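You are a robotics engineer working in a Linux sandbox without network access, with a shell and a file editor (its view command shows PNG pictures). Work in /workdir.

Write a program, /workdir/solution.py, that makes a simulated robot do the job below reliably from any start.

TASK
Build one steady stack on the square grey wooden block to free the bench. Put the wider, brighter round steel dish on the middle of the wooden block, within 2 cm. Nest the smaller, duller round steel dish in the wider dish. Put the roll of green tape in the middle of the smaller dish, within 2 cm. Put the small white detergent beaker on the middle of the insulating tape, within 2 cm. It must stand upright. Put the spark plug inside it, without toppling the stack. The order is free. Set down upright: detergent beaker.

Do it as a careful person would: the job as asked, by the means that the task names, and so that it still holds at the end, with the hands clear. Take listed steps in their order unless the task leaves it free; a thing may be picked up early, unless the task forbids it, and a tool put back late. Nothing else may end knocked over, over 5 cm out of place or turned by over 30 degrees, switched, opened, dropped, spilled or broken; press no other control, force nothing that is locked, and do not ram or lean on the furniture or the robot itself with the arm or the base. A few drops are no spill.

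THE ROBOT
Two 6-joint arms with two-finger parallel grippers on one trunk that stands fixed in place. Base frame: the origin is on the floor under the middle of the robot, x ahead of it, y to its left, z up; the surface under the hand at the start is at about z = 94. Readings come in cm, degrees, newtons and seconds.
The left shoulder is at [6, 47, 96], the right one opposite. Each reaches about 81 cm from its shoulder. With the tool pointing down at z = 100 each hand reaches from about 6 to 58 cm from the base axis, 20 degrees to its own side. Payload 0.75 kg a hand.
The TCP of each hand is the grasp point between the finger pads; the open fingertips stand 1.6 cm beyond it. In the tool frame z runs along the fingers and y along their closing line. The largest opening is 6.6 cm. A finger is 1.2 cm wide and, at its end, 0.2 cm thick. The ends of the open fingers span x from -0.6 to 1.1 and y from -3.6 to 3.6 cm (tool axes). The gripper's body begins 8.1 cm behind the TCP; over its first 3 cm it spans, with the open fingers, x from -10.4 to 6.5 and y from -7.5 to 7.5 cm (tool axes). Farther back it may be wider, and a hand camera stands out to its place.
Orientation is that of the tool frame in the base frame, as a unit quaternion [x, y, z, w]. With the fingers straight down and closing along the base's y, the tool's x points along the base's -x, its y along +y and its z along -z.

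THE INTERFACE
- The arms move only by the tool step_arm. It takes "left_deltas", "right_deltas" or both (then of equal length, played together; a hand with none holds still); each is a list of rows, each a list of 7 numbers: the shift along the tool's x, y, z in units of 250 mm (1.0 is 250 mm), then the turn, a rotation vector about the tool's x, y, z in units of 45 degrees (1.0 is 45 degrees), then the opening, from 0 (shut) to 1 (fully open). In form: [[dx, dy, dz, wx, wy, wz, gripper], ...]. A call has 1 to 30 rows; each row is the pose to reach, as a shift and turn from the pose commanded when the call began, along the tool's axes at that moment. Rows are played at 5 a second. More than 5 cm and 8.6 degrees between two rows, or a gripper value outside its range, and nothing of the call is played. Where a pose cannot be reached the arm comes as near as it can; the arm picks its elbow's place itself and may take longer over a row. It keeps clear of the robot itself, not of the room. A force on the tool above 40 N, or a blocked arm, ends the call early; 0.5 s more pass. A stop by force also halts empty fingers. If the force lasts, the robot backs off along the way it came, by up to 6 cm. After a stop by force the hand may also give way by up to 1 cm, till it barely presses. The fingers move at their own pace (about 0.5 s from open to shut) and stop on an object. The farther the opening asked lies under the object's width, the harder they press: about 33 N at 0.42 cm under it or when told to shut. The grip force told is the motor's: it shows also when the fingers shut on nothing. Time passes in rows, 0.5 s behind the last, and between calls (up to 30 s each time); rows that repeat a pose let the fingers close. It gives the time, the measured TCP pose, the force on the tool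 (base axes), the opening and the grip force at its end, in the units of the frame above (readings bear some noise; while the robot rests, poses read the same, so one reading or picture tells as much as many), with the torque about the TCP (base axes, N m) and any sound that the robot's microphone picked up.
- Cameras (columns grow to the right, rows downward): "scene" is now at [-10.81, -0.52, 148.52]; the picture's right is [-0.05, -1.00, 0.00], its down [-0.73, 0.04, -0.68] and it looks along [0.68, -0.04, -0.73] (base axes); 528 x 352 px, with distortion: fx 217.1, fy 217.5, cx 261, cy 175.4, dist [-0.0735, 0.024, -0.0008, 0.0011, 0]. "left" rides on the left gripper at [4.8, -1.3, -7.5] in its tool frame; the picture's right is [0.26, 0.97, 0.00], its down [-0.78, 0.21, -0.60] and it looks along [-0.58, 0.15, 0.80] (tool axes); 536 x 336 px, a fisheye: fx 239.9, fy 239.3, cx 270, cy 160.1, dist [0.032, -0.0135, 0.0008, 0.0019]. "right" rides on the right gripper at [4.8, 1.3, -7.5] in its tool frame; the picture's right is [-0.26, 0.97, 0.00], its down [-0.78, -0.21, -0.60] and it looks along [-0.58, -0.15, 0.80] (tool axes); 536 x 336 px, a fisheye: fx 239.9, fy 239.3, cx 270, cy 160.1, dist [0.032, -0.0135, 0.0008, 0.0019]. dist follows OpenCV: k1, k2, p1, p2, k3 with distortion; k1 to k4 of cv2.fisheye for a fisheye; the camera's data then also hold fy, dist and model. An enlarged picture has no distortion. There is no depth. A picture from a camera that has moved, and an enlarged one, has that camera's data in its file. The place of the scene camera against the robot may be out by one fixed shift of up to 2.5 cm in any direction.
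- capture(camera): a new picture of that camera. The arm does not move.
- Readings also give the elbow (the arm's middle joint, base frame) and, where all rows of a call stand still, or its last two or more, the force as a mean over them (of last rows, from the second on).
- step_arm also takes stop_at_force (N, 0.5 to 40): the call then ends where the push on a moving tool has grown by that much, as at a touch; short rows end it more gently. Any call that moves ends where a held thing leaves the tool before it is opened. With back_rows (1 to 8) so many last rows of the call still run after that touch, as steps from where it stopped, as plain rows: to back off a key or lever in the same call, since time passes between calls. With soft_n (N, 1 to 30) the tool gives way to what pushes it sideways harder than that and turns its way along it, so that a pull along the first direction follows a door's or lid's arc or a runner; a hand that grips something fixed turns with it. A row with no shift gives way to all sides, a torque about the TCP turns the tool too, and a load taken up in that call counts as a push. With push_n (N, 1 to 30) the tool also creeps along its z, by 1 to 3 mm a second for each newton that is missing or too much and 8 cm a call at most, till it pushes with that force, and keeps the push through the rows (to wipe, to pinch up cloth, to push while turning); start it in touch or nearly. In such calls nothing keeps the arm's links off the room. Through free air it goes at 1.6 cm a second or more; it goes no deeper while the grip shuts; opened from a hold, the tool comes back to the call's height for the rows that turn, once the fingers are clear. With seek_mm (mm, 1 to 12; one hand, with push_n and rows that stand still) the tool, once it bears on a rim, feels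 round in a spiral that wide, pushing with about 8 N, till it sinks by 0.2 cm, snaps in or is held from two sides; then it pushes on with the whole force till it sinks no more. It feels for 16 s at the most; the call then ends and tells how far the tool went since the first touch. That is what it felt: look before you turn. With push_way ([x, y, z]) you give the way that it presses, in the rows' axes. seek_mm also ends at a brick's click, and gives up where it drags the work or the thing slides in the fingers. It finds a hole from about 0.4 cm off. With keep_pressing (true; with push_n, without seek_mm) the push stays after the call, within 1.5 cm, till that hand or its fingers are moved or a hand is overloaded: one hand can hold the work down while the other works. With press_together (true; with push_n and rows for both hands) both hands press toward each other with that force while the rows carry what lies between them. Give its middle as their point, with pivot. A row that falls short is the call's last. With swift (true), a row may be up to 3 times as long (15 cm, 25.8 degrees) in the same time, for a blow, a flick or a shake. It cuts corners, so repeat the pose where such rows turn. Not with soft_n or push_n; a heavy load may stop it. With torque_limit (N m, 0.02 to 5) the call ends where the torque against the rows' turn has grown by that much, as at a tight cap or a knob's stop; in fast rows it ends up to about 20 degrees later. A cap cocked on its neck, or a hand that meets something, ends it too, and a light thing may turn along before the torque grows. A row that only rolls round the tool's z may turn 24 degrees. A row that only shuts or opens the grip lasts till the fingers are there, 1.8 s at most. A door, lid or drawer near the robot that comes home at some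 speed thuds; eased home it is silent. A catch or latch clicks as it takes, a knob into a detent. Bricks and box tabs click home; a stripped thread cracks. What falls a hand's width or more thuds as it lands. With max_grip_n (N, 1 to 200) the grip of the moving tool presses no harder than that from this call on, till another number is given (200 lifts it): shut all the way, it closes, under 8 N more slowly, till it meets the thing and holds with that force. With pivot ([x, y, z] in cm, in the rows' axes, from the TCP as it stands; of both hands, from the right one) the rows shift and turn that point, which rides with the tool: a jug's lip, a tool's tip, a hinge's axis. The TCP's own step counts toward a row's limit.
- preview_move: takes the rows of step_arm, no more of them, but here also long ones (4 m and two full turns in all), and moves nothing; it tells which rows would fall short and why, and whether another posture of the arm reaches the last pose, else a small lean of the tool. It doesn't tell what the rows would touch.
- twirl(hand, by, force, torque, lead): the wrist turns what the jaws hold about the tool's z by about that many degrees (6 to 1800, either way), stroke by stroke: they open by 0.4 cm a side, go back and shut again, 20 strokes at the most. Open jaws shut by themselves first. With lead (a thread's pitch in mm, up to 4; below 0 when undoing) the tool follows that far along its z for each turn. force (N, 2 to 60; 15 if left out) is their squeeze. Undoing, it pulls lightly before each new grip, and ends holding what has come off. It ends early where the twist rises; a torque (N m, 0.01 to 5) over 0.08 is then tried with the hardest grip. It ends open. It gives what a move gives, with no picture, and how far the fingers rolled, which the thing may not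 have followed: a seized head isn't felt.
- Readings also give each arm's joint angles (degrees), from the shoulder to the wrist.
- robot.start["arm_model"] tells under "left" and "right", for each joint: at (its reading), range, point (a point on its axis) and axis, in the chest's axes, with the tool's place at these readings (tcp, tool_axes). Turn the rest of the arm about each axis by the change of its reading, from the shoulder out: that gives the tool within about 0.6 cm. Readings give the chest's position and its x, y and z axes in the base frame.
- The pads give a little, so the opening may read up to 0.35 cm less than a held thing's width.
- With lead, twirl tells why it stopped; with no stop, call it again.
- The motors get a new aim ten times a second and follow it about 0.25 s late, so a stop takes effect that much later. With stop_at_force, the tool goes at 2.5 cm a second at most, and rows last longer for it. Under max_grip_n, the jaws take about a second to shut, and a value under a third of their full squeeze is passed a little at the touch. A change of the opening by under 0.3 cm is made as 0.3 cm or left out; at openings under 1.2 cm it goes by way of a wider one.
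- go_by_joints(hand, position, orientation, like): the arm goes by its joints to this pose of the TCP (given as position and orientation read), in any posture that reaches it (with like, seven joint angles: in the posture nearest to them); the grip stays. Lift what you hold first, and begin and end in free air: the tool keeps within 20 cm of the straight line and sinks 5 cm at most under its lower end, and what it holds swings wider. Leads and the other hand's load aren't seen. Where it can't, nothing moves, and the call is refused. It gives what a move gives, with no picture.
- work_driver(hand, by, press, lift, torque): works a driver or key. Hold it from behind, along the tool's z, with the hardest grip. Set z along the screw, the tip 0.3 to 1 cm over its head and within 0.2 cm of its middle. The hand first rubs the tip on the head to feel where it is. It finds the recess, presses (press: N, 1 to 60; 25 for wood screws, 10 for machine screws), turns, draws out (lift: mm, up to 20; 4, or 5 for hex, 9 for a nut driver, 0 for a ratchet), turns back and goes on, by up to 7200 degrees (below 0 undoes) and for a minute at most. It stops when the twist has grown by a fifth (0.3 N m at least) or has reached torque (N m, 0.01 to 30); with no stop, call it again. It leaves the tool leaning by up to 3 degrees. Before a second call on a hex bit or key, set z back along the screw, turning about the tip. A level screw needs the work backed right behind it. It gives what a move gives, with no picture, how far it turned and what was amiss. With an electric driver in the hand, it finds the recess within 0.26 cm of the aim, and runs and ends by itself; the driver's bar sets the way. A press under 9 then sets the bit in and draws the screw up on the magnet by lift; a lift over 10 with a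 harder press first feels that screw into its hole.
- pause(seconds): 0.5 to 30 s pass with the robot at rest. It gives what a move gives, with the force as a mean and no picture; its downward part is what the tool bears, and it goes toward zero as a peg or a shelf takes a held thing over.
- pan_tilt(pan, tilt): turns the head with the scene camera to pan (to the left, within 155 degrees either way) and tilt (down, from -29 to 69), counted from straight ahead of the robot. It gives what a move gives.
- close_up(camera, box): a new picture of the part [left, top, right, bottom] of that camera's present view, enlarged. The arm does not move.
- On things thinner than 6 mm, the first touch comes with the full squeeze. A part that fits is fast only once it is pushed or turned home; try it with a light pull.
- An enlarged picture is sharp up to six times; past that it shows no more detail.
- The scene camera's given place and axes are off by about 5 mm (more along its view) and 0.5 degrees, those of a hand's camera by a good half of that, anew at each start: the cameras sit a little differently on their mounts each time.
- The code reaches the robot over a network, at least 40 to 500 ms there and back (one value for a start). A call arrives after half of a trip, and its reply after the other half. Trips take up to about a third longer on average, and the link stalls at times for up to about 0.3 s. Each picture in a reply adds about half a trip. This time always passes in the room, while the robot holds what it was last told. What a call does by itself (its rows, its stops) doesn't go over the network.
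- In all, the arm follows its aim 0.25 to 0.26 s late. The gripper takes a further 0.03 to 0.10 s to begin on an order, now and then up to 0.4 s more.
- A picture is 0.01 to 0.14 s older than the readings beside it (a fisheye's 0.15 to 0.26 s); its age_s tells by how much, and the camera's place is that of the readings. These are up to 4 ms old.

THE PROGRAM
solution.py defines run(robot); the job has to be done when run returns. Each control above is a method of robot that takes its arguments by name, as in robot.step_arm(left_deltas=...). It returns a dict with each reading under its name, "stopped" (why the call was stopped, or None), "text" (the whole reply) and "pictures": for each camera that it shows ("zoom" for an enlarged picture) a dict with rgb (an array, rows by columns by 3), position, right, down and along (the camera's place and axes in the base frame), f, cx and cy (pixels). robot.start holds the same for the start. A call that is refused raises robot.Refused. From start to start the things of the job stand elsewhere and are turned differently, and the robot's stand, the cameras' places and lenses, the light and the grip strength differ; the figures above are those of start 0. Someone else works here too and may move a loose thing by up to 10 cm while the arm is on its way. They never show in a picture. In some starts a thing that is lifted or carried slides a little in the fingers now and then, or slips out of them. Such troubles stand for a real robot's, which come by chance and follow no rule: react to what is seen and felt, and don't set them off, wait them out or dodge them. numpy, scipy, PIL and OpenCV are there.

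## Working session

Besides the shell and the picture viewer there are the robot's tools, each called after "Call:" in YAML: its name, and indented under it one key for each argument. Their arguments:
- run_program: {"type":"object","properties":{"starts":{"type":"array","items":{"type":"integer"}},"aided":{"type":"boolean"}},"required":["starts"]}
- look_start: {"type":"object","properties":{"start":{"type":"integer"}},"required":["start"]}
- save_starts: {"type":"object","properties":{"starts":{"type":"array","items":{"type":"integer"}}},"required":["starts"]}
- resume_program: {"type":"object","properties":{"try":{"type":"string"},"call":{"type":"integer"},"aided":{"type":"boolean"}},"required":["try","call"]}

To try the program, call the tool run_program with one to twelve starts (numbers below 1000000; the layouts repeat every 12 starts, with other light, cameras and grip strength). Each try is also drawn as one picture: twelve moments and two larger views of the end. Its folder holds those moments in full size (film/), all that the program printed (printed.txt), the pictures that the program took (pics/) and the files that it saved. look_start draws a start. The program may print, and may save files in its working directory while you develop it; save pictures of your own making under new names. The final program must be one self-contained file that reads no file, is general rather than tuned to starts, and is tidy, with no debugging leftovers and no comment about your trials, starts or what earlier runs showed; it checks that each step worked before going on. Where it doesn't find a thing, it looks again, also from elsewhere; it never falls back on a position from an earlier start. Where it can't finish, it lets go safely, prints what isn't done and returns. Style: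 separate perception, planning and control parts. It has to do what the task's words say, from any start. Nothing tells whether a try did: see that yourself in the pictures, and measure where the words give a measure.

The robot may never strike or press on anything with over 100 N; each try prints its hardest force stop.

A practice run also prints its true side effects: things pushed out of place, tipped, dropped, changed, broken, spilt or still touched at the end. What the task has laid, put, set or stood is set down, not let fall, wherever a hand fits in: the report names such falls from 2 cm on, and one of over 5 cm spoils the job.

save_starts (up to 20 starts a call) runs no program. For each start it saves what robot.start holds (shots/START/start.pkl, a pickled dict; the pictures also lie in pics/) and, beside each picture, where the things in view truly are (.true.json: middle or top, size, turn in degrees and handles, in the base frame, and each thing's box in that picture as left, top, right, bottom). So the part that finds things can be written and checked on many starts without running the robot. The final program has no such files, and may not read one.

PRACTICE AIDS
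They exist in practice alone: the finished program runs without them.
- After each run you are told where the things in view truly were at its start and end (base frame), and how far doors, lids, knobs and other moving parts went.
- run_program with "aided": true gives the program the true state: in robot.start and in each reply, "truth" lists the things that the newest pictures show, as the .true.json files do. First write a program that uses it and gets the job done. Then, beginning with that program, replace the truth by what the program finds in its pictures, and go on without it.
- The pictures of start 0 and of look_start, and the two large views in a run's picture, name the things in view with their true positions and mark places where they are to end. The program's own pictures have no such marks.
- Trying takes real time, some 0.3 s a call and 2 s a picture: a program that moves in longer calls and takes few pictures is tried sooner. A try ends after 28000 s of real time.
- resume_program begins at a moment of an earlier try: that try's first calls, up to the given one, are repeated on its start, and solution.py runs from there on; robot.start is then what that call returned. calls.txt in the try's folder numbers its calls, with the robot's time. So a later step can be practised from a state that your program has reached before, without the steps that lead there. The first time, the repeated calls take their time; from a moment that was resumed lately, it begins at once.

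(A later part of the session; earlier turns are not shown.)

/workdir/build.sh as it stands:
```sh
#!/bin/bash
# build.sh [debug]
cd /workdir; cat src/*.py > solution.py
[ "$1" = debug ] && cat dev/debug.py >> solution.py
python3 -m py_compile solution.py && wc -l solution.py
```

```bash
cd /workdir; cut -c1-210 runs/007_start9/log.txt
```

```text
  c1 t2 l to [ 29.58  47.   116.29] miss [-0.24 -0.05  0.3 ] 1.3 F[10. -0. 12.] w6.6 trail [ 0.4  0.6  0.  -0.6 -0.   0.2] 
#1 scan 
     wooden block [31.89 12.64 94.  ] 0.74 err[ 0.69 -1.56 -0.  ] tilt0/0 
     wide dish [ 32.09 -11.9   94.  ] 0.82 err[ 0.49 -1.5   0.  ] tilt0/0 
     small dish [35.84 38.03 94.  ] 0.79 err[ 0.24 -1.87  0.05] tilt0/0 
     tape [47.13 17.34 94.  ] 0.95 err[ 0.13 -1.66  0.05] tilt0/0 
     beaker [45.42  9.23 94.  ] 0.87 err[ 0.22 -1.57 -0.05] tilt0/0 
     spark plug [44.85 26.82 95.15] 0.62 err[ 0.25 -1.78 -0.05] tilt90/0
  c9 t18 l to [ 33.72  20.85 115.01] miss [0.01 0.04 0.09] 0.6 F[-10.  10. -10.] w6.6 trail [ 0.  -0.5  0.9  0.3  0.2 -0.1] 
  mount left [-0.08  0.09 -0.09]
#2 look c10 1.7s bias [ 0.    0.    0.03  1.07  0.63 -3.16]
     + wooden 0.96@0.95 err[-0.48 -0.19 -0.  ] tilt0/0
     + small  0.66@0.45 err[-0.57 -0.37  0.05] tilt0/0
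     + tape 0.93@1.00 err[-0.63 -0.16  0.05] tilt0/0
     + beaker 0.87@1.00 err[-0.47 -0.2  -0.05] tilt0/0
     + spark  0.61@1.00 err[-0.63 -0.22 -0.05] tilt90/0
== pick wide dish left cost 0.0 q [-64.  41.  53.  -3.  70. -81.] grasp [-3.16  6.47  3.87] [ 0.14 -0.24 -0.96]
  c11 t23 l to [ 29.41  -1.8  103.64] miss [-0.01 -0.13 -0.17] 0.3 F[-10.  20.  -7.] w2.25 trail [-0.  -0.3  1.1  0.5 -0.2 -0.1] 
#3 look c12 1.1s bias [ 0.09  0.05 -0.07  1.09  1.26 -3.2 ]
     + wooden 0.93@0.17 err[-0.51 -0.11 -0.  ] tilt0/0
     + wide d 0.85@0.76 err[-0.41 -0.07  0.  ] tilt0/0
  c13 t26 l to [ 29.57  -2.61 100.76] miss [ 0.1   0.08 -0.14] 0.5 F[ 2. -3.  8.] w2.25 trail [ 0.2 -0.1 -0.4  0.3  0.5 -0.2] 
#4 look c14 0.9s bias [ 0.1   0.   -0.04  1.34  1.17 -3.33]
     + wide d 0.89@0.63 err[-0.38 -0.04  0.  ] tilt0/0
  c15 t29 l to [29.82 -3.38 97.88] miss [ 0.12  0.   -0.19] 0.4 F[ 3. -3.  6.] w2.25 trail [ 0.1  0.2 -0.7  0.5  0.6 -0.2] 
  c16 grip (0.0, 40.0) w0.27 f21.6 moved [ 0.06 -0.16  0.05] F[ 4. -7.  8.] 
  c17 t33 l to [ 30.01  -3.54 101.74] miss [ 0.06  0.09 -0.15] 0.7 F[-11.  22. -11.] w0.24 trail [-0.   0.3  1.1  0.4 -0.2 -0.1] 
#5 look c18 1.2s bias [ 0.1   0.   -0.04  1.34  1.17 -3.33]
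     - wooden 0.27@0.13 err[-0.51 -0.11 -0.  ] tilt0/0
     H wide d 0.84@0.54 err[-0.37 -0.25 -0.17] tilt4/4 grasp [-2.89  6.51  3.79] [ 0.15 -0.3  -0.94]
== place wide dish
  c19 t38 l to [ 27.8   20.59 110.79] miss [-0.22 -0.22 -0.48] 0.7 F[  9. -11.   6.] w0.24 trail [-0.6  1.4  0.2  0.6 -0.  -0.4] 
#6 look c20 2.1s bias [ 0.06  0.03 -0.04  1.45  1.39 -3.31]
     + wooden 0.23@0.74 err[-0.5  -0.16 -0.  ] tilt0/0
     H wide d 0.76@0.52 err[-0.37 -0.32  0.03] tilt1/1 grasp [-2.92  6.4   3.73] [ 0.17 -0.3  -0.94]
     - beaker 0.04@0.85 err[-0.47 -0.2  -0.05] tilt0/0
  c21 t40 l to [ 27.78  20.44 106.23] miss [ 0.23  0.23 -0.18] 0.6 F[ 10. -12.   4.] w0.24 trail [-0.   1.5  0.  -0.   0.5  0.1] 
  c22 t42 l to [ 27.78  20.44 106.23] miss [ 0.04 -0.01 -0.33] 0.3 F[ 9. -8. -0.] w0.24 trail [0.1 1.5 0.3 0.5 0.1 0. ] 
  c23 t43 l to [ 27.78  20.44 106.23] miss [-0.01 -0.01 -0.23] 0.5 F[  0.  -2. -12.] w0.24 trail [-0.   1.5  1.2  0.3 -0.2 -0.2] 
#7 look c24 1.5s bias [ 0.06  0.03 -0.04  1.45  1.39 -3.31]
     + wooden 0.22@0.68 err[-0.5  -0.16 -0.  ] tilt0/0
     H wide d 0.80@0.54 err[-0.37 -0.27 -0.14] tilt1/0 grasp [-2.83  6.51  3.79] [ 0.16 -0.31 -0.94]
     - beaker 0.20@0.95 err[-0.47 -0.2  -0.05] tilt0/0
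  c25 t46 l to [ 27.87  20.55 104.29] miss [ 0.03  0.01 -0.02] 0.5 F[ 1. -3.  4.] w0.24 trail [-0.4  0.   0.3  0.7 -0.1 -0.6] 
#8 look c26 1.3s bias [ 0.06  0.05  0.    1.77  0.99 -3.11]
     - wooden 0.03@0.77 err[-0.5  -0.16 -0.  ] tilt0/0
     H wide d 0.74@0.53 err[-0.29 -0.25 -0.06] tilt1/1 grasp [-2.9   6.41  3.76] [ 0.18 -0.3  -0.94]
     + beaker 0.24@0.94 err[-0.49 -0.21 -0.05] tilt0/0
  c27 t49 l to [ 27.8   20.45 102.61] miss [0.16 0.15 0.15] 0.8 F[3. 1. 9.] w0.24 trail [-0.  -0.4 -0.   0.6  0.3 -0.3] 
  c28 grip (2.0,) w1.95 f0.2 moved [-0.02 -0.05  0.01] F[-1.  2.  5.] 
  c29 t53 l to [ 26.81  22.34 108.38] miss [0.09 0.14 0.21] 0.8 F[  1.  -2. -10.] w1.95 trail [-0.3  0.7  1.2  0.1 -0.6 -0.3] 
#9 look c30 1.2s bias [ 0.11 -0.   -0.01  2.08  1.02 -2.96]
     + wide d 0.92@0.76 err[-0.44 -0.14  0.2 ] tilt0/0
     + beaker 0.85@0.42 err[-0.49 -0.14 -0.05] tilt0/0
     + spark  0.61@0.96 err[-0.59 -0.29 -0.05] tilt90/0
== pick small dish left cost 0.0 q [  4. -11. 118. -12.  66. -32.] grasp [0.5  6.26 3.58] [ 0.   -0.19 -0.98]
  c31 t57 l to [ 30.97  45.74 103.47] miss [-0.03 -0.07  0.19] 1.2 F[ 1. -2.  4.] w2.25 trail [ 0.4 -0.8  0.3 -0.5 -0.6  0.5] 
#10 look c32 1.3s bias [-0.09 -0.14 -0.01  1.75  1.39 -3.92]
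     + small  0.72@0.74 err[-0.45 -0.24  0.05] tilt0/0
     + spark  0.42@0.49 err[-0.51 -0.3  -0.05] tilt90/0
  c33 t60 l to [ 31.44  45.42 100.53] miss [0.18 0.08 0.11] 0.7 F[0. 2. 7.] w2.25 trail [ 0.5 -0.6  0.2 -0.7 -0.2  0.4] 
#11 look c34 1.0s bias [-0.14 -0.15  0.04  2.06  1.28 -4.05]
     + small  0.71@0.74 err[-0.4  -0.23  0.05] tilt0/0
  c35 t63 l to [31.83 44.97 97.58] miss [ 0.07 -0.08  0.11] 0.2 F[0. 1. 8.] w2.25 trail [ 0.2 -0.5 -0.  -0.1  0.1 -0. ] 
  c36 grip (0.0, 40.0) w0.36 f22.3 moved [ 0.03 -0.03 -0.09] F[-1. -0.  8.] 
  c37 t67 l to [ 31.93  44.85 101.6 ] miss [ 0.04 -0.02 -0.02] 0.6 F[  2.   0. -11.] w0.36 trail [ 0.3  1.1  1.1 -0.5 -0.5  0.8] 
#12 look c38 1.5s bias [-0.14 -0.15  0.04  2.06  1.28 -4.05]
     H small  0.75@0.55 err[-0.13 -0.43 -0.1 ] tilt0/1 grasp [0.37 6.41 3.7 ] [-0.01 -0.2  -0.98]
== place small dish
  c39 t73 l to [ 36.79  16.   112.1 ] miss [ 0.01  0.1  -0.07] 0.4 F[-18.  16. -16.] w0.36 trail [ 0.3 -0.9  1.8  0.3 -0.9 -0.1] 
#13 look c40 1.7s bias [ 0.05 -0.35 -0.03  0.77  0.74 -3.76]
     + wide d 0.41@0.81 err[-0.49 -0.01  0.2 ] tilt0/0
     H small  0.26@0.55 err[-0.61  0.05 -0.08] tilt0/1 grasp [0.29 6.42 3.72] [-0.   -0.2  -0.98]
     + tape 0.93@1.00 err[-0.61 -0.16  0.05] tilt0/0
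     - beaker 0.76@0.11 err[-0.49 -0.14 -0.05] tilt0/0
     + spark  0.57@0.84 err[-0.46 -0.16 -0.05] tilt90/0
  c41 t76 l to [ 36.74  16.21 107.62] miss [ 0.18 -0.16 -0.65] 0.9 F[ 19. -16.   8.] w0.36 trail [ 0.1  2.  -0.1 -0.2  0.  -0.1] 
  c42 t78 l to [ 36.74  16.21 107.62] miss [ 0.04 -0.05 -0.26] 0.3 F[ 20. -16.   9.] w0.36 trail [-0.1  1.8  0.2  0.2 -0.2 -0.1] 
  c43 t79 l to [ 36.74  16.21 107.62] miss [-0.01  0.    0.1 ] 0.2 F[ 0. -0. -8.] w0.36 trail [-0.1  1.6  1.3  0.2 -0.7 -0.1] 
#14 look c44 1.9s bias [-0.   -0.34 -0.05  0.71  0.73 -3.91]
     + wide d 0.39@0.71 err[-0.48 -0.03  0.2 ] tilt0/0
     H small  0.55@0.55 err[-0.74 -0.37 -0.24] tilt1/1 grasp [0.38 6.52 3.95] [-0.01 -0.19 -0.98]
     + tape 0.93@1.00 err[-0.62 -0.17  0.05] tilt0/0
     + spark  0.63@0.55 err[-0.45 -0.16 -0.05] tilt90/0
  c45 t82 l to [ 36.87  16.13 105.85] miss [0.04 0.02 0.01] 0.6 F[ 15. -12.   8.] w0.36 trail [ 0.1  1.2  0.2  0.2 -0.3  0. ] 
#15 look c46 1.6s bias [-0.06 -0.36 -0.12  0.89  0.41 -3.85]
     + wide d 0.44@0.60 err[-0.46 -0.04  0.2 ] tilt0/0
     H small  0.76@0.54 err[-0.88 -0.25 -0.41] tilt1/2 grasp [0.48 6.53 4.09] [-0.02 -0.18 -0.98]
     + tape 0.94@1.00 err[-0.57 -0.16  0.05] tilt0/0
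     + spark  0.60@0.45 err[-0.45 -0.19 -0.05] tilt90/0
  c47 t85 l to [ 36.94  16.04 104.34] miss [-0.05 -0.11 -0.23] 0.3 F[-2.  1.  2.] w0.36 trail [ 0.1 -0.5  0.2  0.1 -0.3 -0.1] 
  c48 grip (0.9,) w0.93 f0.0 moved [-0.08 -0.11 -0.04] F[ 2. -2.  6.] 
  c49 t89 l to [ 37.92  16.04 109.96] miss [ 0.08 -0.1  -0.14] 0.4 F[-19.  15. -14.] w0.93 trail [-0.1 -0.5  1.3  0.1 -0.8  0.1] 
#16 look c50 1.4s bias [-0.02 -0.47 -0.05  0.78  0.75 -3.87]
     + wide d 0.88@0.49 err[-0.63 -0.08  0.2 ] tilt0/0
     + small  0.77@0.78 err[-0.76  0.   -0.02] tilt1/0
     + tape 0.94@1.00 err[-0.66 -0.19  0.05] tilt0/0
     + spark  0.59@0.97 err[-0.52 -0.18 -0.05] tilt90/0
== pick tape left cost 0.1 q [-30.  38.  61.  -8.  74.  47.] grasp [ 2.26 -0.73  2.21] [-0.03 -0.17 -0.98]
  c51 t93 l to [ 48.52  19.95 102.12] miss [ 0.06 -0.06  0.16] 0.2 F[ 3. -2.  7.] w3.33 trail [-0.  -0.3 -0.2 -0.1 -0.1 -0.1] 
#17 look c52 1.4s bias [-0.12 -0.47 -0.13  1.52  0.64 -3.85]
     + wooden 0.96@0.22 err[-0.61 -0.17 -0.  ] tilt0/0
     + tape 0.95@0.89 err[-0.47 -0.17  0.05] tilt0/0
     + spark  0.52@0.69 err[-0.51 -0.24 -0.05] tilt90/0
  c53 t95 l to [48.8  19.45 99.17] miss [-0.05 -0.01 -0.18] 0.3 F[-3.  2.  3.] w3.33 trail [ 0.1 -0.4  0.1  0.3 -0.2 -0.2] 
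#18 look c54 1.3s bias [-0.17 -0.49 -0.12  1.57  0.5  -3.83]
     - wooden 0.96@0.13 err[-0.61 -0.17 -0.  ] tilt0/0
     + tape 0.93@0.79 err[-0.45 -0.17  0.05] tilt0/0
     + spark  0.54@0.27 err[-0.49 -0.25 -0.05] tilt90/0
  c55 t98 l to [48.92 18.94 96.21] miss [-0.01 -0.07  0.07] 0.3 F[ 4. -0.  7.] w3.33 trail [ 0.2 -0.2 -0.4  0.2  0.3 -0.1] 
  c56 grip (0.0, 40.0) w1.35 f22.1 moved [-0.01  0.01 -0.17] F[12. -6. 12.] 
  c57 t102 l to [ 48.9   18.89 100.11] miss [ 0.03 -0.04 -0.22] 0.4 F[-0.  0. -9.] w1.35 trail [ 0.1  2.1  0.9  0.  -0.4  0.2] 
#19 look c58 1.9s bias [-0.18 -0.48 -0.11  1.56  0.42 -3.89]
     + wooden 0.84@0.34 err[-0.61 -0.18 -0.  ] tilt0/0
     H tape 0.89@0.57 err[-0.47 -0.22 -0.04] tilt0/0 grasp [ 2.17 -0.74  2.09] [-0.03 -0.17 -0.99]
     + spark  0.59@0.21 err[-0.48 -0.26 -0.05] tilt90/0
== place tape
  c59 t107 l to [ 32.5   15.87 110.8 ] miss [-0.08  0.07  0.06] 0.3 F[ 13. -14.   7.] w1.35 trail [ 0.1  1.4  0.2  0.3 -0.6  0. ] 
#20 look c60 1.9s bias [-0.3  -0.46  0.04  2.19  0.36 -4.11]
     + wide d 0.67@0.42 err[-0.6  -0.18  0.2 ] tilt0/0
     + small  0.63@0.86 err[-0.74 -0.08 -0.02] tilt1/0
     H tape 0.54@0.57 err[-0.77 -0.14 -0.05] tilt1/0 grasp [ 2.18 -0.82  2.16] [-0.03 -0.16 -0.99]
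     - beaker 0.38@0.26 err[-0.49 -0.14 -0.05] tilt0/0
     + spark  0.66@1.00 err[-0.46 -0.18 -0.05] tilt90/0
  c61 t110 l to [ 32.59  15.76 106.36] miss [-0.13 -0.03  0.12] 0.2 F[ 1. -3.  7.] w1.35 trail [-0.2 -0.4 -0.1  0.3  0.2 -0.2] 
#21 look c62 1.7s bias [-0.26 -0.41  0.09  1.92  0.63 -4.  ]
     + wide d 0.62@0.36 err[-0.51 -0.14  0.2 ] tilt0/0
     + small  0.73@0.71 err[-0.75 -0.06 -0.02] tilt1/0
     H tape 0.43@0.56 err[-0.89 -0.11  0.06] tilt0/1 grasp [ 2.2  -0.74  2.17] [-0.02 -0.16 -0.99]
     + beaker 0.85@0.27 err[-0.58 -0.31 -0.05] tilt0/0
     + spark  0.62@1.00 err[-0.51 -0.07 -0.05] tilt90/0
  c63 t113 l to [ 32.52  15.84 104.38] miss [0.02 0.02 0.02] 0.0 F[ 12. -14.   6.] w1.35 trail [-0.   1.6 -0.   0.1  0.1 -0.1] 
#22 look c64 1.9s bias [-0.22 -0.36  0.03  1.96  0.51 -3.84]
     + wide d 0.68@0.22 err[-0.8   0.02  0.19] tilt0/0
     + small  0.75@0.67 err[-0.64 -0.05 -0.02] tilt1/0
     H tape 0.74@0.57 err[-0.75 -0.06  0.03] tilt0/1 grasp [ 2.21 -0.79  2.22] [-0.03 -0.16 -0.99]
     + beaker 0.88@0.19 err[-0.69 -0.36 -0.05] tilt0/0
     + spark  0.64@1.00 err[-0.54 -0.05 -0.05] tilt90/0
  c65 t116 l to [ 32.67  15.83 102.78] miss [ 0.03 -0.1   0.18] 0.6 F[ 4. -6. 14.] w1.35 trail [-0.1 -0.4 -0.   0.2 -0.2 -0.3] 
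  c66 grip (2.4,) w2.46 f0.0 moved [ 0.03 -0.03 -0.07] F[-0.  2.  2.] 
  c67 t120 l to [ 31.93  16.35 108.8 ] miss [-0.04 -0.03  0.07] 0.1 F[  1.   0. -10.] w2.46 trail [ 0.1  1.6  0.9  0.1 -0.4  0.1] 
#23 look c68 2.0s bias [-0.3  -0.38  0.13  2.05  0.47 -3.8 ]
     + wide d 0.89@0.47 err[-0.86  0.    0.19] tilt0/0
     + small  0.77@0.78 err[-0.69 -0.07 -0.02] tilt1/0
     + tape 0.92@0.87 err[-0.83  0.02  0.19] tilt1/0
     + beaker 0.87@0.55 err[-0.57 -0.34 -0.05] tilt0/0
     + spark  0.64@1.00 err[-0.47 -0.03 -0.05] tilt90/0
== pick beaker left cost 0.0 q [-31.  43.  50. -32.  83. -95.] grasp [0.57 0.68 6.13] [-0.32 -0.38 -0.87]
  c69 t126 l to [ 46.35  13.94 105.33] miss [0.01 0.05 0.04] 0.3 F[-24.  11. -10.] w6.6 trail [ 0.1 -0.4  0.9  0.2 -0.3  0.4] 
#24 look c70 1.7s bias [-0.43 -0.47 -0.56  1.22  0.05 -4.06]
     + wooden 0.82@0.26 err[-0.95 -0.12 -0.  ] tilt0/0
     + wide d 0.95@0.20 err[-0.58 -0.05  0.19] tilt0/0
     + small  0.82@0.29 err[-0.47 -0.13 -0.02] tilt1/0
     + tape 0.88@0.40 err[-0.6  -0.06  0.19] tilt1/0
     + beaker 0.97@1.00 err[-0.8  -0.21 -0.05] tilt0/0
  c71 t130 l to [ 45.45  12.72 102.73] miss [ 0.11 -0.02 -0.38] 0.6 F[ 25. -13.   7.] w6.6 trail [ 0.4  1.9  0.4 -0.4 -0.3  0.4] 
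  c72 t131 l to [ 45.45  12.72 102.73] miss [ 0.02 -0.05 -0.08] 0.4 F[-4.  2. -8.] w6.6 trail [ 0.3  1.9  0.7 -0.5 -0.3  0.3] 
#25 look c73 1.2s bias [-0.48 -0.5  -0.53  1.26 -0.08 -4.11]
     + wooden 0.85@0.25 err[-0.91 -0.13 -0.  ] tilt0/0
     - wide d 0.44@0.14 err[-0.58 -0.05  0.19] tilt0/0
     - small  0.41@0.10 err[-0.47 -0.13 -0.02] tilt1/0
     + beaker 0.96@1.00 err[-0.8  -0.22 -0.05] tilt0/0
  c74 t134 l to [ 44.8   11.37 100.13] miss [ 0.05 -0.01  0.2 ] 0.6 F[ 9. -4.  7.] w6.6 trail [ 0.2  0.2 -0.1  0.1 -0.1  0. ] 
  c75 grip (0.0, 12.0) w5.55 f10.5 moved [ 0.01  0.01 -0.01] F[-1.  1.  2.] 
  c76 t138 l to [ 44.85  11.36 104.32] miss [ 0.02  0.06 -0.13] 0.3 F[-22.  14. -10.] w5.55 trail [ 0.2 -0.3  1.   0.  -0.4  0.4] 
#26 look c77 1.5s bias [-0.41 -0.45 -0.36  1.03 -0.25 -4.15]
     + wide d 0.97@0.16 err[-0.62 -0.06  0.19] tilt0/0
     - small  0.88@0.15 err[-0.47 -0.13 -0.02] tilt1/0
     + tape 0.93@0.46 err[-0.65 -0.04  0.19] tilt1/0
     H beaker 0.53@0.77 err[-0.86 -0.28 -0.13] tilt0/0 grasp [0.59 0.69 6.36] [-0.31 -0.38 -0.87]
== place beaker
  c78 t142 l to [ 31.64  14.84 117.21] miss [ 0.06 -0.   -0.02] 0.5 F[ 18. -13.  12.] w5.55 trail [ 0.2  1.4  0.4  0.5 -0.9  0.3] 
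#27 look c79 1.8s bias [-0.5  -0.48 -0.36  0.67  0.65 -3.5 ]
     - wide d 0.25@0.43 err[-0.62 -0.06  0.19] tilt0/0
     - small  0.30@0.85 err[-0.47 -0.13 -0.02] tilt1/0
     - tape 0.13@1.00 err[-0.65 -0.04  0.19] tilt1/0
     H beaker 0.57@0.77 err[-0.88 -0.16  0.01] tilt0/1 grasp [0.61 0.68 6.43] [-0.3  -0.38 -0.87]
     + spark  0.49@0.17 err[-0.39 -0.08 -0.05] tilt90/0
  c80 t145 l to [ 31.66  14.82 112.77] miss [0.04 0.03 0.07] 0.2 F[ 17. -12.  10.] w5.55 trail [ 0.2  1.4  0.2 -0.1 -0.1 -0.1] 
#28 look c81 1.7s bias [-0.28 -0.3  -0.41  1.9   0.11 -3.42]
     + wide d 0.89@0.41 err[-0.78 -0.    0.19] tilt0/0
     + small  0.48@0.83 err[-0.6  -0.14 -0.02] tilt1/0
     - tape 0.19@1.00 err[-0.65 -0.04  0.19] tilt1/0
     H beaker 0.44@0.81 err[-1.01 -0.14  0.06] tilt0/2 grasp [0.62 0.7  6.43] [-0.3  -0.38 -0.87]
  c82 t148 l to [ 31.68  14.85 110.77] miss [ 0.01 -0.06  0.01] 0.6 F[ 16. -13.   9.] w5.55 trail [-0.2  1.7 -0.2  0.7  0.2  0.1] 
#29 look c83 1.6s bias [-0.31 -0.29 -0.59  1.72  0.05 -3.9 ]
     + wide d 0.81@0.39 err[-0.7  -0.09  0.19] tilt0/0
     + small  0.59@0.80 err[-0.66 -0.07 -0.02] tilt1/0
     - tape 0.18@1.00 err[-0.65 -0.04  0.19] tilt1/0
     H beaker 0.45@0.76 err[-0.63 -0.2   0.03] tilt0/1 grasp [0.61 0.71 6.39] [-0.3  -0.38 -0.87]
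  c84 t151 l to [ 31.66  14.86 109.09] miss [0.   0.06 0.03] 0.5 F[ 16. -11.   8.] w5.55 trail [ 0.   1.5 -0.   0.1  0.1  0.3] 
  c85 grip (6.6,) w6.6 f0.1 moved [-0.01  0.01 -0.03] F[ 16. -11.   8.] 
  c86 t155 l to [ 33.44  17.2  114.35] miss [-0.21 -0.02  0.12] 0.3 F[-16.  10. -14.] w6.6 trail [-0.1 -0.8  1.4  0.5 -0.9  0.3] 
#30 look c87 1.3s bias [-0.27 -0.5  -0.47  2.76 -0.25 -3.69]
     + wide d 0.87@0.46 err[-0.67  0.02  0.19] tilt0/0
     + small  0.81@0.79 err[-0.68 -0.07 -0.02] tilt1/0
     - tape 0.35@0.37 err[-0.65 -0.04  0.19] tilt1/0
     + beaker 0.97@1.00 err[-0.68 -0.13 -0.07] tilt1/0
     + spark  0.61@0.48 err[-0.32 -0.06 -0.05] tilt90/0
== pick spark plug left cost 0.6 q [-29.  10. 101.   5.  47. 134.] grasp [-0.85 -0.15  2.55] [ 0.93  0.16 -0.34]
  c90 t168 l to [ 39.56  28.92 101.55] miss [0.05 0.02 0.1 ] 0.6 F[ 0. -1.  7.] w3.12 trail [-0.1 -0.7  0.2 -0.1 -0.4 -0.2] 
#31 look c91 1.1s bias [-0.34 -0.4  -0.47  3.15 -0.19 -3.63]
     + spark  0.49@1.00 err[-0.3  -0.18 -0.05] tilt90/0
  c92 t170 l to [40.67 28.44 98.78] miss [ 0.03 -0.14 -0.09] 0.7 F[ 0. -1.  7.] w3.12 trail [ 0.  -0.4 -0.1 -0.1  0.   0.3] 
#32 look c93 1.6s bias [-0.3  -0.36 -0.39  3.29 -0.37 -3.72]
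     + spark  0.50@1.00 err[-0.36 -0.2  -0.05] tilt90/0
  c94 t174 l to [41.71 28.09 96.  ] miss [ 0.07  0.14 -0.03] 0.4 F[ 2. -0.  7.] w3.12 trail [ 0.1 -0.5  0.  -0.1 -0.1  0. ] 
  c95 grip (0.0, 40.0) w0.99 f21.4 moved [ 0.02  0.   -0.1 ] F[-3.  1.  4.] 
  c96 t178 l to [41.81 28.22 99.87] miss [-0.04 -0.2   0.16] 0.6 F[ -0.  -2. -10.] w0.96 trail [ 0.2  1.6  0.8 -0.2 -0.5  0.2] 
#33 look c97 1.4s bias [-0.3  -0.36 -0.39  3.29 -0.37 -3.72]
     H spark  0.55@0.74 err[-0.38 -0.2   0.05] tilt90/1 grasp [-0.69 -0.15  2.36] [ 0.93  0.16 -0.33]
== place spark plug
  c99 t188 l to [ 31.8   14.58 118.89] miss [-0.23 -0.04 -0.12] 0.4 F[ -7.  21. -17.] w0.96 trail [-0.1 -0.6  1.5 -0.1 -0.5 -0.4] 
#34 look c100 2.1s bias [-0.22 -0.28  0.24  1.15  2.49 -3.91]
     + wide d 0.95@0.20 err[-0.75 -0.09  0.19] tilt0/0
     + small  0.78@0.35 err[-0.68 -0.03 -0.02] tilt1/0
     + tape 0.66@0.18 err[-0.72 -0.07  0.19] tilt1/0
     + beaker 0.90@1.00 err[-0.63 -0.02 -0.07] tilt1/0
     H spark  0.28@0.83 err[-0.81 -0.39 -0.83] tilt27/61 grasp [-0.65 -0.1   2.58] [ 0.94  0.17 -0.31]
  c101 t191 l to [ 31.95  14.78 114.57] miss [-0.14 -0.09 -0.15] 0.3 F[  7. -20.   8.] w0.96 trail [-0.   1.6  0.3 -0.2  0.  -0.2] 
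  c102 t193 l to [ 31.95  14.78 114.57] miss [-0.25 -0.12 -0.09] 0.4 F[-1.  0. -9.] w0.96 trail [-0.4  1.4  1.3  0.2 -0.4 -0.4] 
  c103 t194 l to [ 31.95  14.78 114.57] miss [-0.21 -0.02 -0.06] 0.2 F[-5. 15. -8.] w0.96 trail [-0.3 -0.5  1.2 -0.3 -0.4 -0.3] 
#35 look c104 2.0s bias [-0.16 -0.32  0.39  1.79  2.57 -3.87]
     + wide d 0.97@0.17 err[-0.9  -0.17  0.19] tilt0/0
     + small  0.79@0.39 err[-0.56  0.09 -0.02] tilt1/0
     + tape 0.78@0.27 err[-0.71 -0.05  0.19] tilt1/0
     + beaker 0.83@1.00 err[-0.63 -0.   -0.07] tilt1/0
     H spark  0.37@0.72 err[-0.91 -0.3  -0.25] tilt26/65 grasp [-0.72 -0.07  2.61] [ 0.94  0.16 -0.3 ]
  c105 t197 l to [ 31.89  14.82 112.62] miss [-0.21 -0.12 -0.13] 0.5 F[  6. -21.   7.] w0.96 trail [-0.3  1.8 -0.   0.2  0.3 -0. ] 
  c106 t198 l to [ 31.89  14.82 112.62] miss [-0.13 -0.05 -0.04] 0.2 F[  4. -12.   1.] w0.96 trail [-0.3  1.6  0.3 -0.2  0.1 -0.4] 
#36 look c107 1.7s bias [-0.11 -0.33  0.42  1.78  2.79 -3.87]
     + wide d 0.96@0.18 err[-0.91 -0.15  0.19] tilt0/0
     + small  0.82@0.42 err[-0.54  0.16 -0.02] tilt1/0
     + tape 0.80@0.38 err[-0.74 -0.07  0.19] tilt1/0
     + beaker 0.89@0.98 err[-0.63 -0.03 -0.07] tilt1/0
     H spark  0.65@0.44 err[-1.   -0.39 -0.07] tilt27/65 grasp [-0.69 -0.01  2.63] [ 0.94  0.16 -0.29]
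  c108 t202 l to [ 31.91  14.86 110.98] miss [-0.16 -0.12  0.02] 0.5 F[  7. -19.   6.] w0.96 trail [-0.1  1.6  0.3 -0.  -0.  -0.4] 
  c109 grip (1.7999999999999998,) w1.77 f0.0 moved [ 0.    0.01 -0.01] F[ 2. -4. -3.] 
  c110 t206 l to [ 27.89  12.59 115.04] miss [-0.21 -0.03 -0.12] 0.6 F[ -3.  19. -11.] w1.77 trail [-0.1 -0.4  1.3  0.  -0.3 -0.9] 
#37 look c111 2.2s bias [-0.23 -0.21  0.39  1.14  2.75 -3.63]
     - wooden 0.25@0.14 err[-0.91 -0.13 -0.  ] tilt0/0
     + wide d 0.82@0.52 err[-0.84 -0.18  0.19] tilt0/0
     + small  0.64@0.77 err[-0.53  0.06 -0.02] tilt1/0
     + tape 0.78@0.45 err[-0.7  -0.13  0.19] tilt1/0
     + beaker 0.92@0.96 err[-0.56 -0.09 -0.07] tilt1/0
     + spark  0.40@0.36 err[-1.53  1.06  1.26] tilt27/73
  c112 t211 l to [ 29.35  46.79 116.68] miss [-0.28  0.04  0.43] 1.4 F[10. -1. 10.] w1.77 trail [ 0.5  0.7  0.  -0.2 -0.1  0.2] 
```

View /workdir/runs/007_start9/film.png

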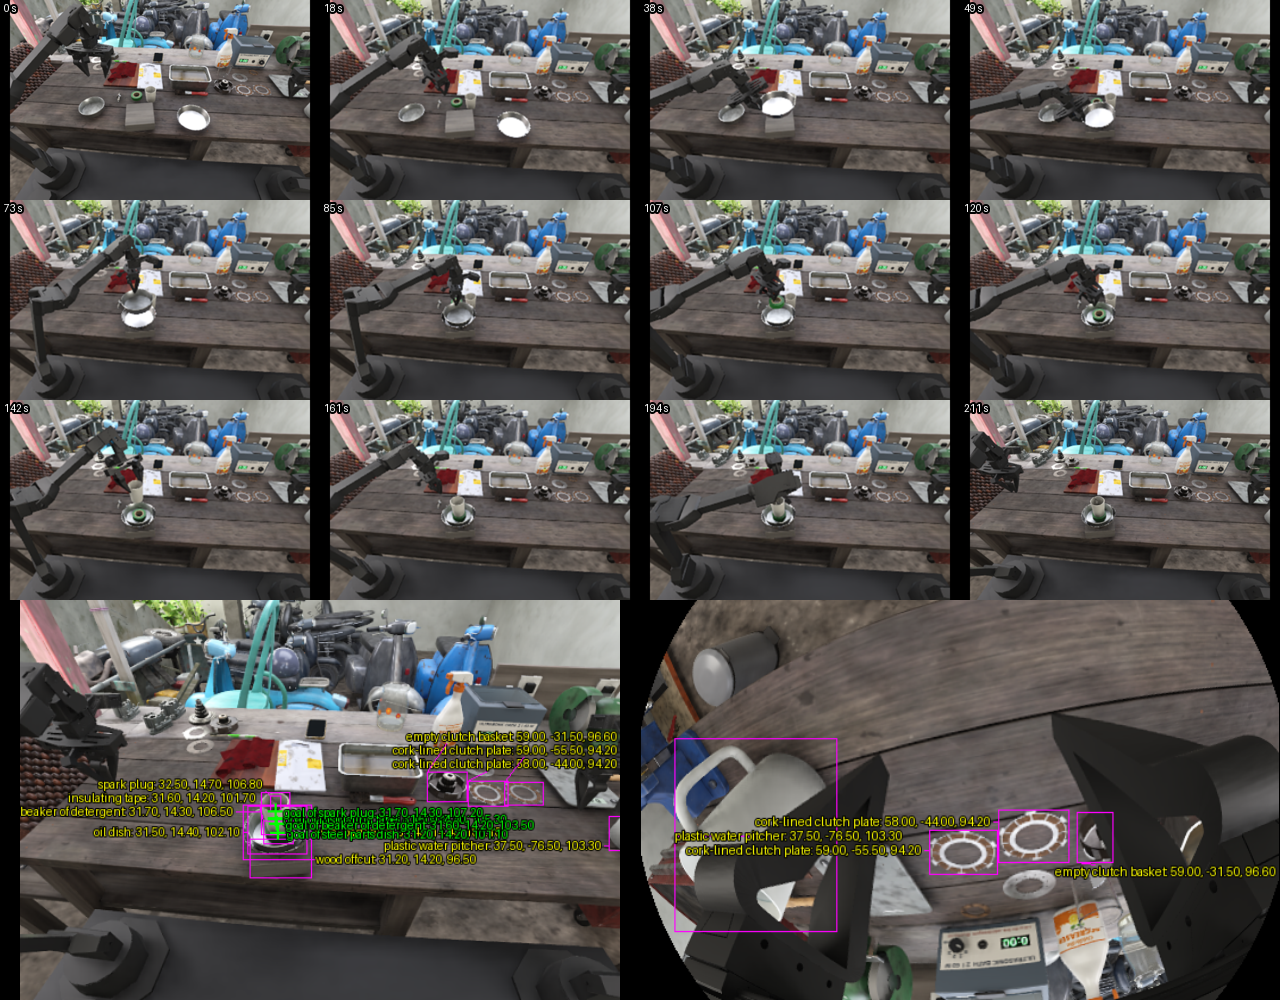

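```bash
cd /workdir
cat > dev/sheet.py <<'E'
import sys,cv2,numpy as np
run=sys.argv[1]; size=int(sys.argv[2]); cols=int(sys.argv[3]); ims=[]
for a in sys.argv[4:]:
    r=a.split('-'); 
    for n in range(int(r[0]),int(r[-1])+1):
        im=cv2.imread(f'/workdir/runs/{run}/v{n:03d}.jpg')
        if im is None: continue
        k=size/max(im.shape[:2]); im=cv2.resize(im,None,fx=k,fy=k,interpolation=cv2.INTER_AREA); ims.append(im)
h=max(i.shape[0] for i in ims)
W=np.zeros((h*((len(ims)+cols-1)//cols),size*cols,3),np.uint8)
for k,i in enumerate(ims): W[k//cols*h:k//cols*h+i.shape[0],k%cols*size:k%cols*size+i.shape[1]]=i[:,:size]
cv2.imwrite('/tmp/s.png',W)
E
python3 dev/sheet.py 007_start9 400 5 2 3 5 6 8 9 12 13 15 16 19 22 26 27 29 30 33 34 36 37; head -24 runs/007_start5/log.txt | cut -c1-170; grep -A12 'pick spark' runs/007_start5/log.txt | cut -c1-170
```

```text
  c1 t3 l to [ 29.57  47.   116.28] miss [-0.19  0.26  0.07] 1.0 F[10. -1.  9.] w6.59 trail [ 1.   0.7  0.4 -1.  -0.2  0.6] 
#1 scan 
     wooden block [35.15 13.63 94.  ] 0.75 err[ 0.65  0.33 -0.  ] tilt0/0 
     wide dish [39.53 -5.56 94.  ] 0.84 err[0.53 0.34 0.  ] tilt0/0 
     small dish [41.74 33.53 94.  ] 0.73 err[0.24 0.23 0.05] tilt0/0 
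     tape [49.9  20.05 94.  ] 0.95 err[0.3  0.35 0.05] tilt0/0 
     beaker [52.19  9.82 94.  ] 0.79 err[ 0.39  0.42 -0.05] tilt0/0 
     spark plug [ 61.3  -26.99  95.15] 0.42 err[  6.8  -63.69  -0.05] tilt90/0
  c9 t18 l to [ 37.51  16.3  115.  ] miss [-0.01  0.11  0.15] 0.3 F[-9. 11. -9.] w6.59 trail [ 0.3 -0.7  1.2 -0.2 -0.   0.2] 
  mount left [ 0.02 -0.37 -0.52]
#2 look c10 1.7s bias [ 0.    0.    0.15  2.67 -0.02 -2.88]
     + wooden 0.95@0.97 err[-0.06  0.72 -0.  ] tilt0/0
     + wide d 0.86@0.53 err[0.05 1.05 0.  ] tilt0/0
     + small  0.68@0.43 err[-0.3   0.61  0.05] tilt0/0
     + tape 0.94@1.00 err[-0.18  0.85  0.05] tilt0/0
     + beaker 0.86@1.00 err[-0.08  0.86 -0.05] tilt0/0
     - spark  0.29@1.00 err[  6.27 -63.21  -0.05] tilt90/0
== pick wide dish left cost 0.0 q [-62.  41.  53.   5.  71.  63.] grasp [-6.47  3.16  3.87] [ 0.24 -0.14 -0.96]
  c11 t23 l to [ 31.87   0.32 103.64] miss [ 0.12 -0.14  0.25] 0.7 F[-6. 13. -3.] w2.2 trail [ 0.2 -0.6  0.7  0.1 -0.2 -0.1] 
#3 look c12 1.2s bias [-0.16 -0.11 -0.2   3.26 -0.84 -2.9 ]
     + wooden 0.66@0.28 err[-0.05  0.71 -0.  ] tilt0/0
     + wide d 0.83@0.76 err[0.27 0.98 0.  ] tilt0/0
     + spark  0.39@0.84 err[  5.8  -63.15  -0.05] tilt90/0
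  c13 t26 l to [ 32.73  -0.28 100.76] miss [-0.42 -0.25 -0.3 ] 0.5 F[-10.  18.  -5.] w2.2 trail [-0.3 -0.2  0.3  0.5  0.2 -0.4] 
== pick spark plug right cost 1.6 q [20. 52. 37.  2. 71. -6.] grasp [-1.2  -0.   -2.89] [ 0.94  0.   -0.34]
  c97 t165 r to [ 61.17 -26.29 101.99] miss [0.29 0.1  0.01] 0.4 F[-26.  -8.  -9.] w3.09 trail [ 0.2  0.3 -0.1 -0.3  0.2  0. ] 
#32 look c98 1.2s bias [0. 0. 0. 0. 0. 0.]
     + spark  0.36@1.00 err[  6.48 -64.33  -0.05] tilt90/0
  c99 t167 r to [ 62.71 -26.91  99.17] miss [ 0.12 -0.13 -0.03] 0.4 F[3. 1. 6.] w3.09 trail [ 0.2  0.3 -0.7 -0.1  0.4 -0.3] 
#33 look c100 1.5s bias [0. 0. 0. 0. 0. 0.]
     + spark  0.34@1.00 err[  6.65 -64.76  -0.05] tilt90/0
  c101 t169 r to [ 62.88 -27.37  99.17] miss [-0.02  0.13 -0.22] 0.2 F[-2.  0. -2.] w3.09 trail [ 0.3  1.7 -0.4 -0.2  0.2 -0.3] 
  c102 t171 r to [ 62.88 -27.37  99.17] miss [-0.05 -0.06  0.04] 0.5 F[-14.  -3.  -8.] w3.09 trail [ 0.3  1.8 -0.5 -0.1  0.5  0.1] 
  c103 t173 r to [ 63.83 -26.98  96.36] miss [-0.18  0.43  0.17] 0.4 F[-15.  -3.   1.] w3.08 trail [ 0.2  0.  -0.6 -0.1  0.6  0.2] 
  c104 grip (0.0, 40.0) w0.25 f32.4 moved [ 0.07 -0.03 -0.38] F[ 9.  5. 10.] 
!! setback the fingers did not close on the spark plug
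Traceback (most recent call last):
```

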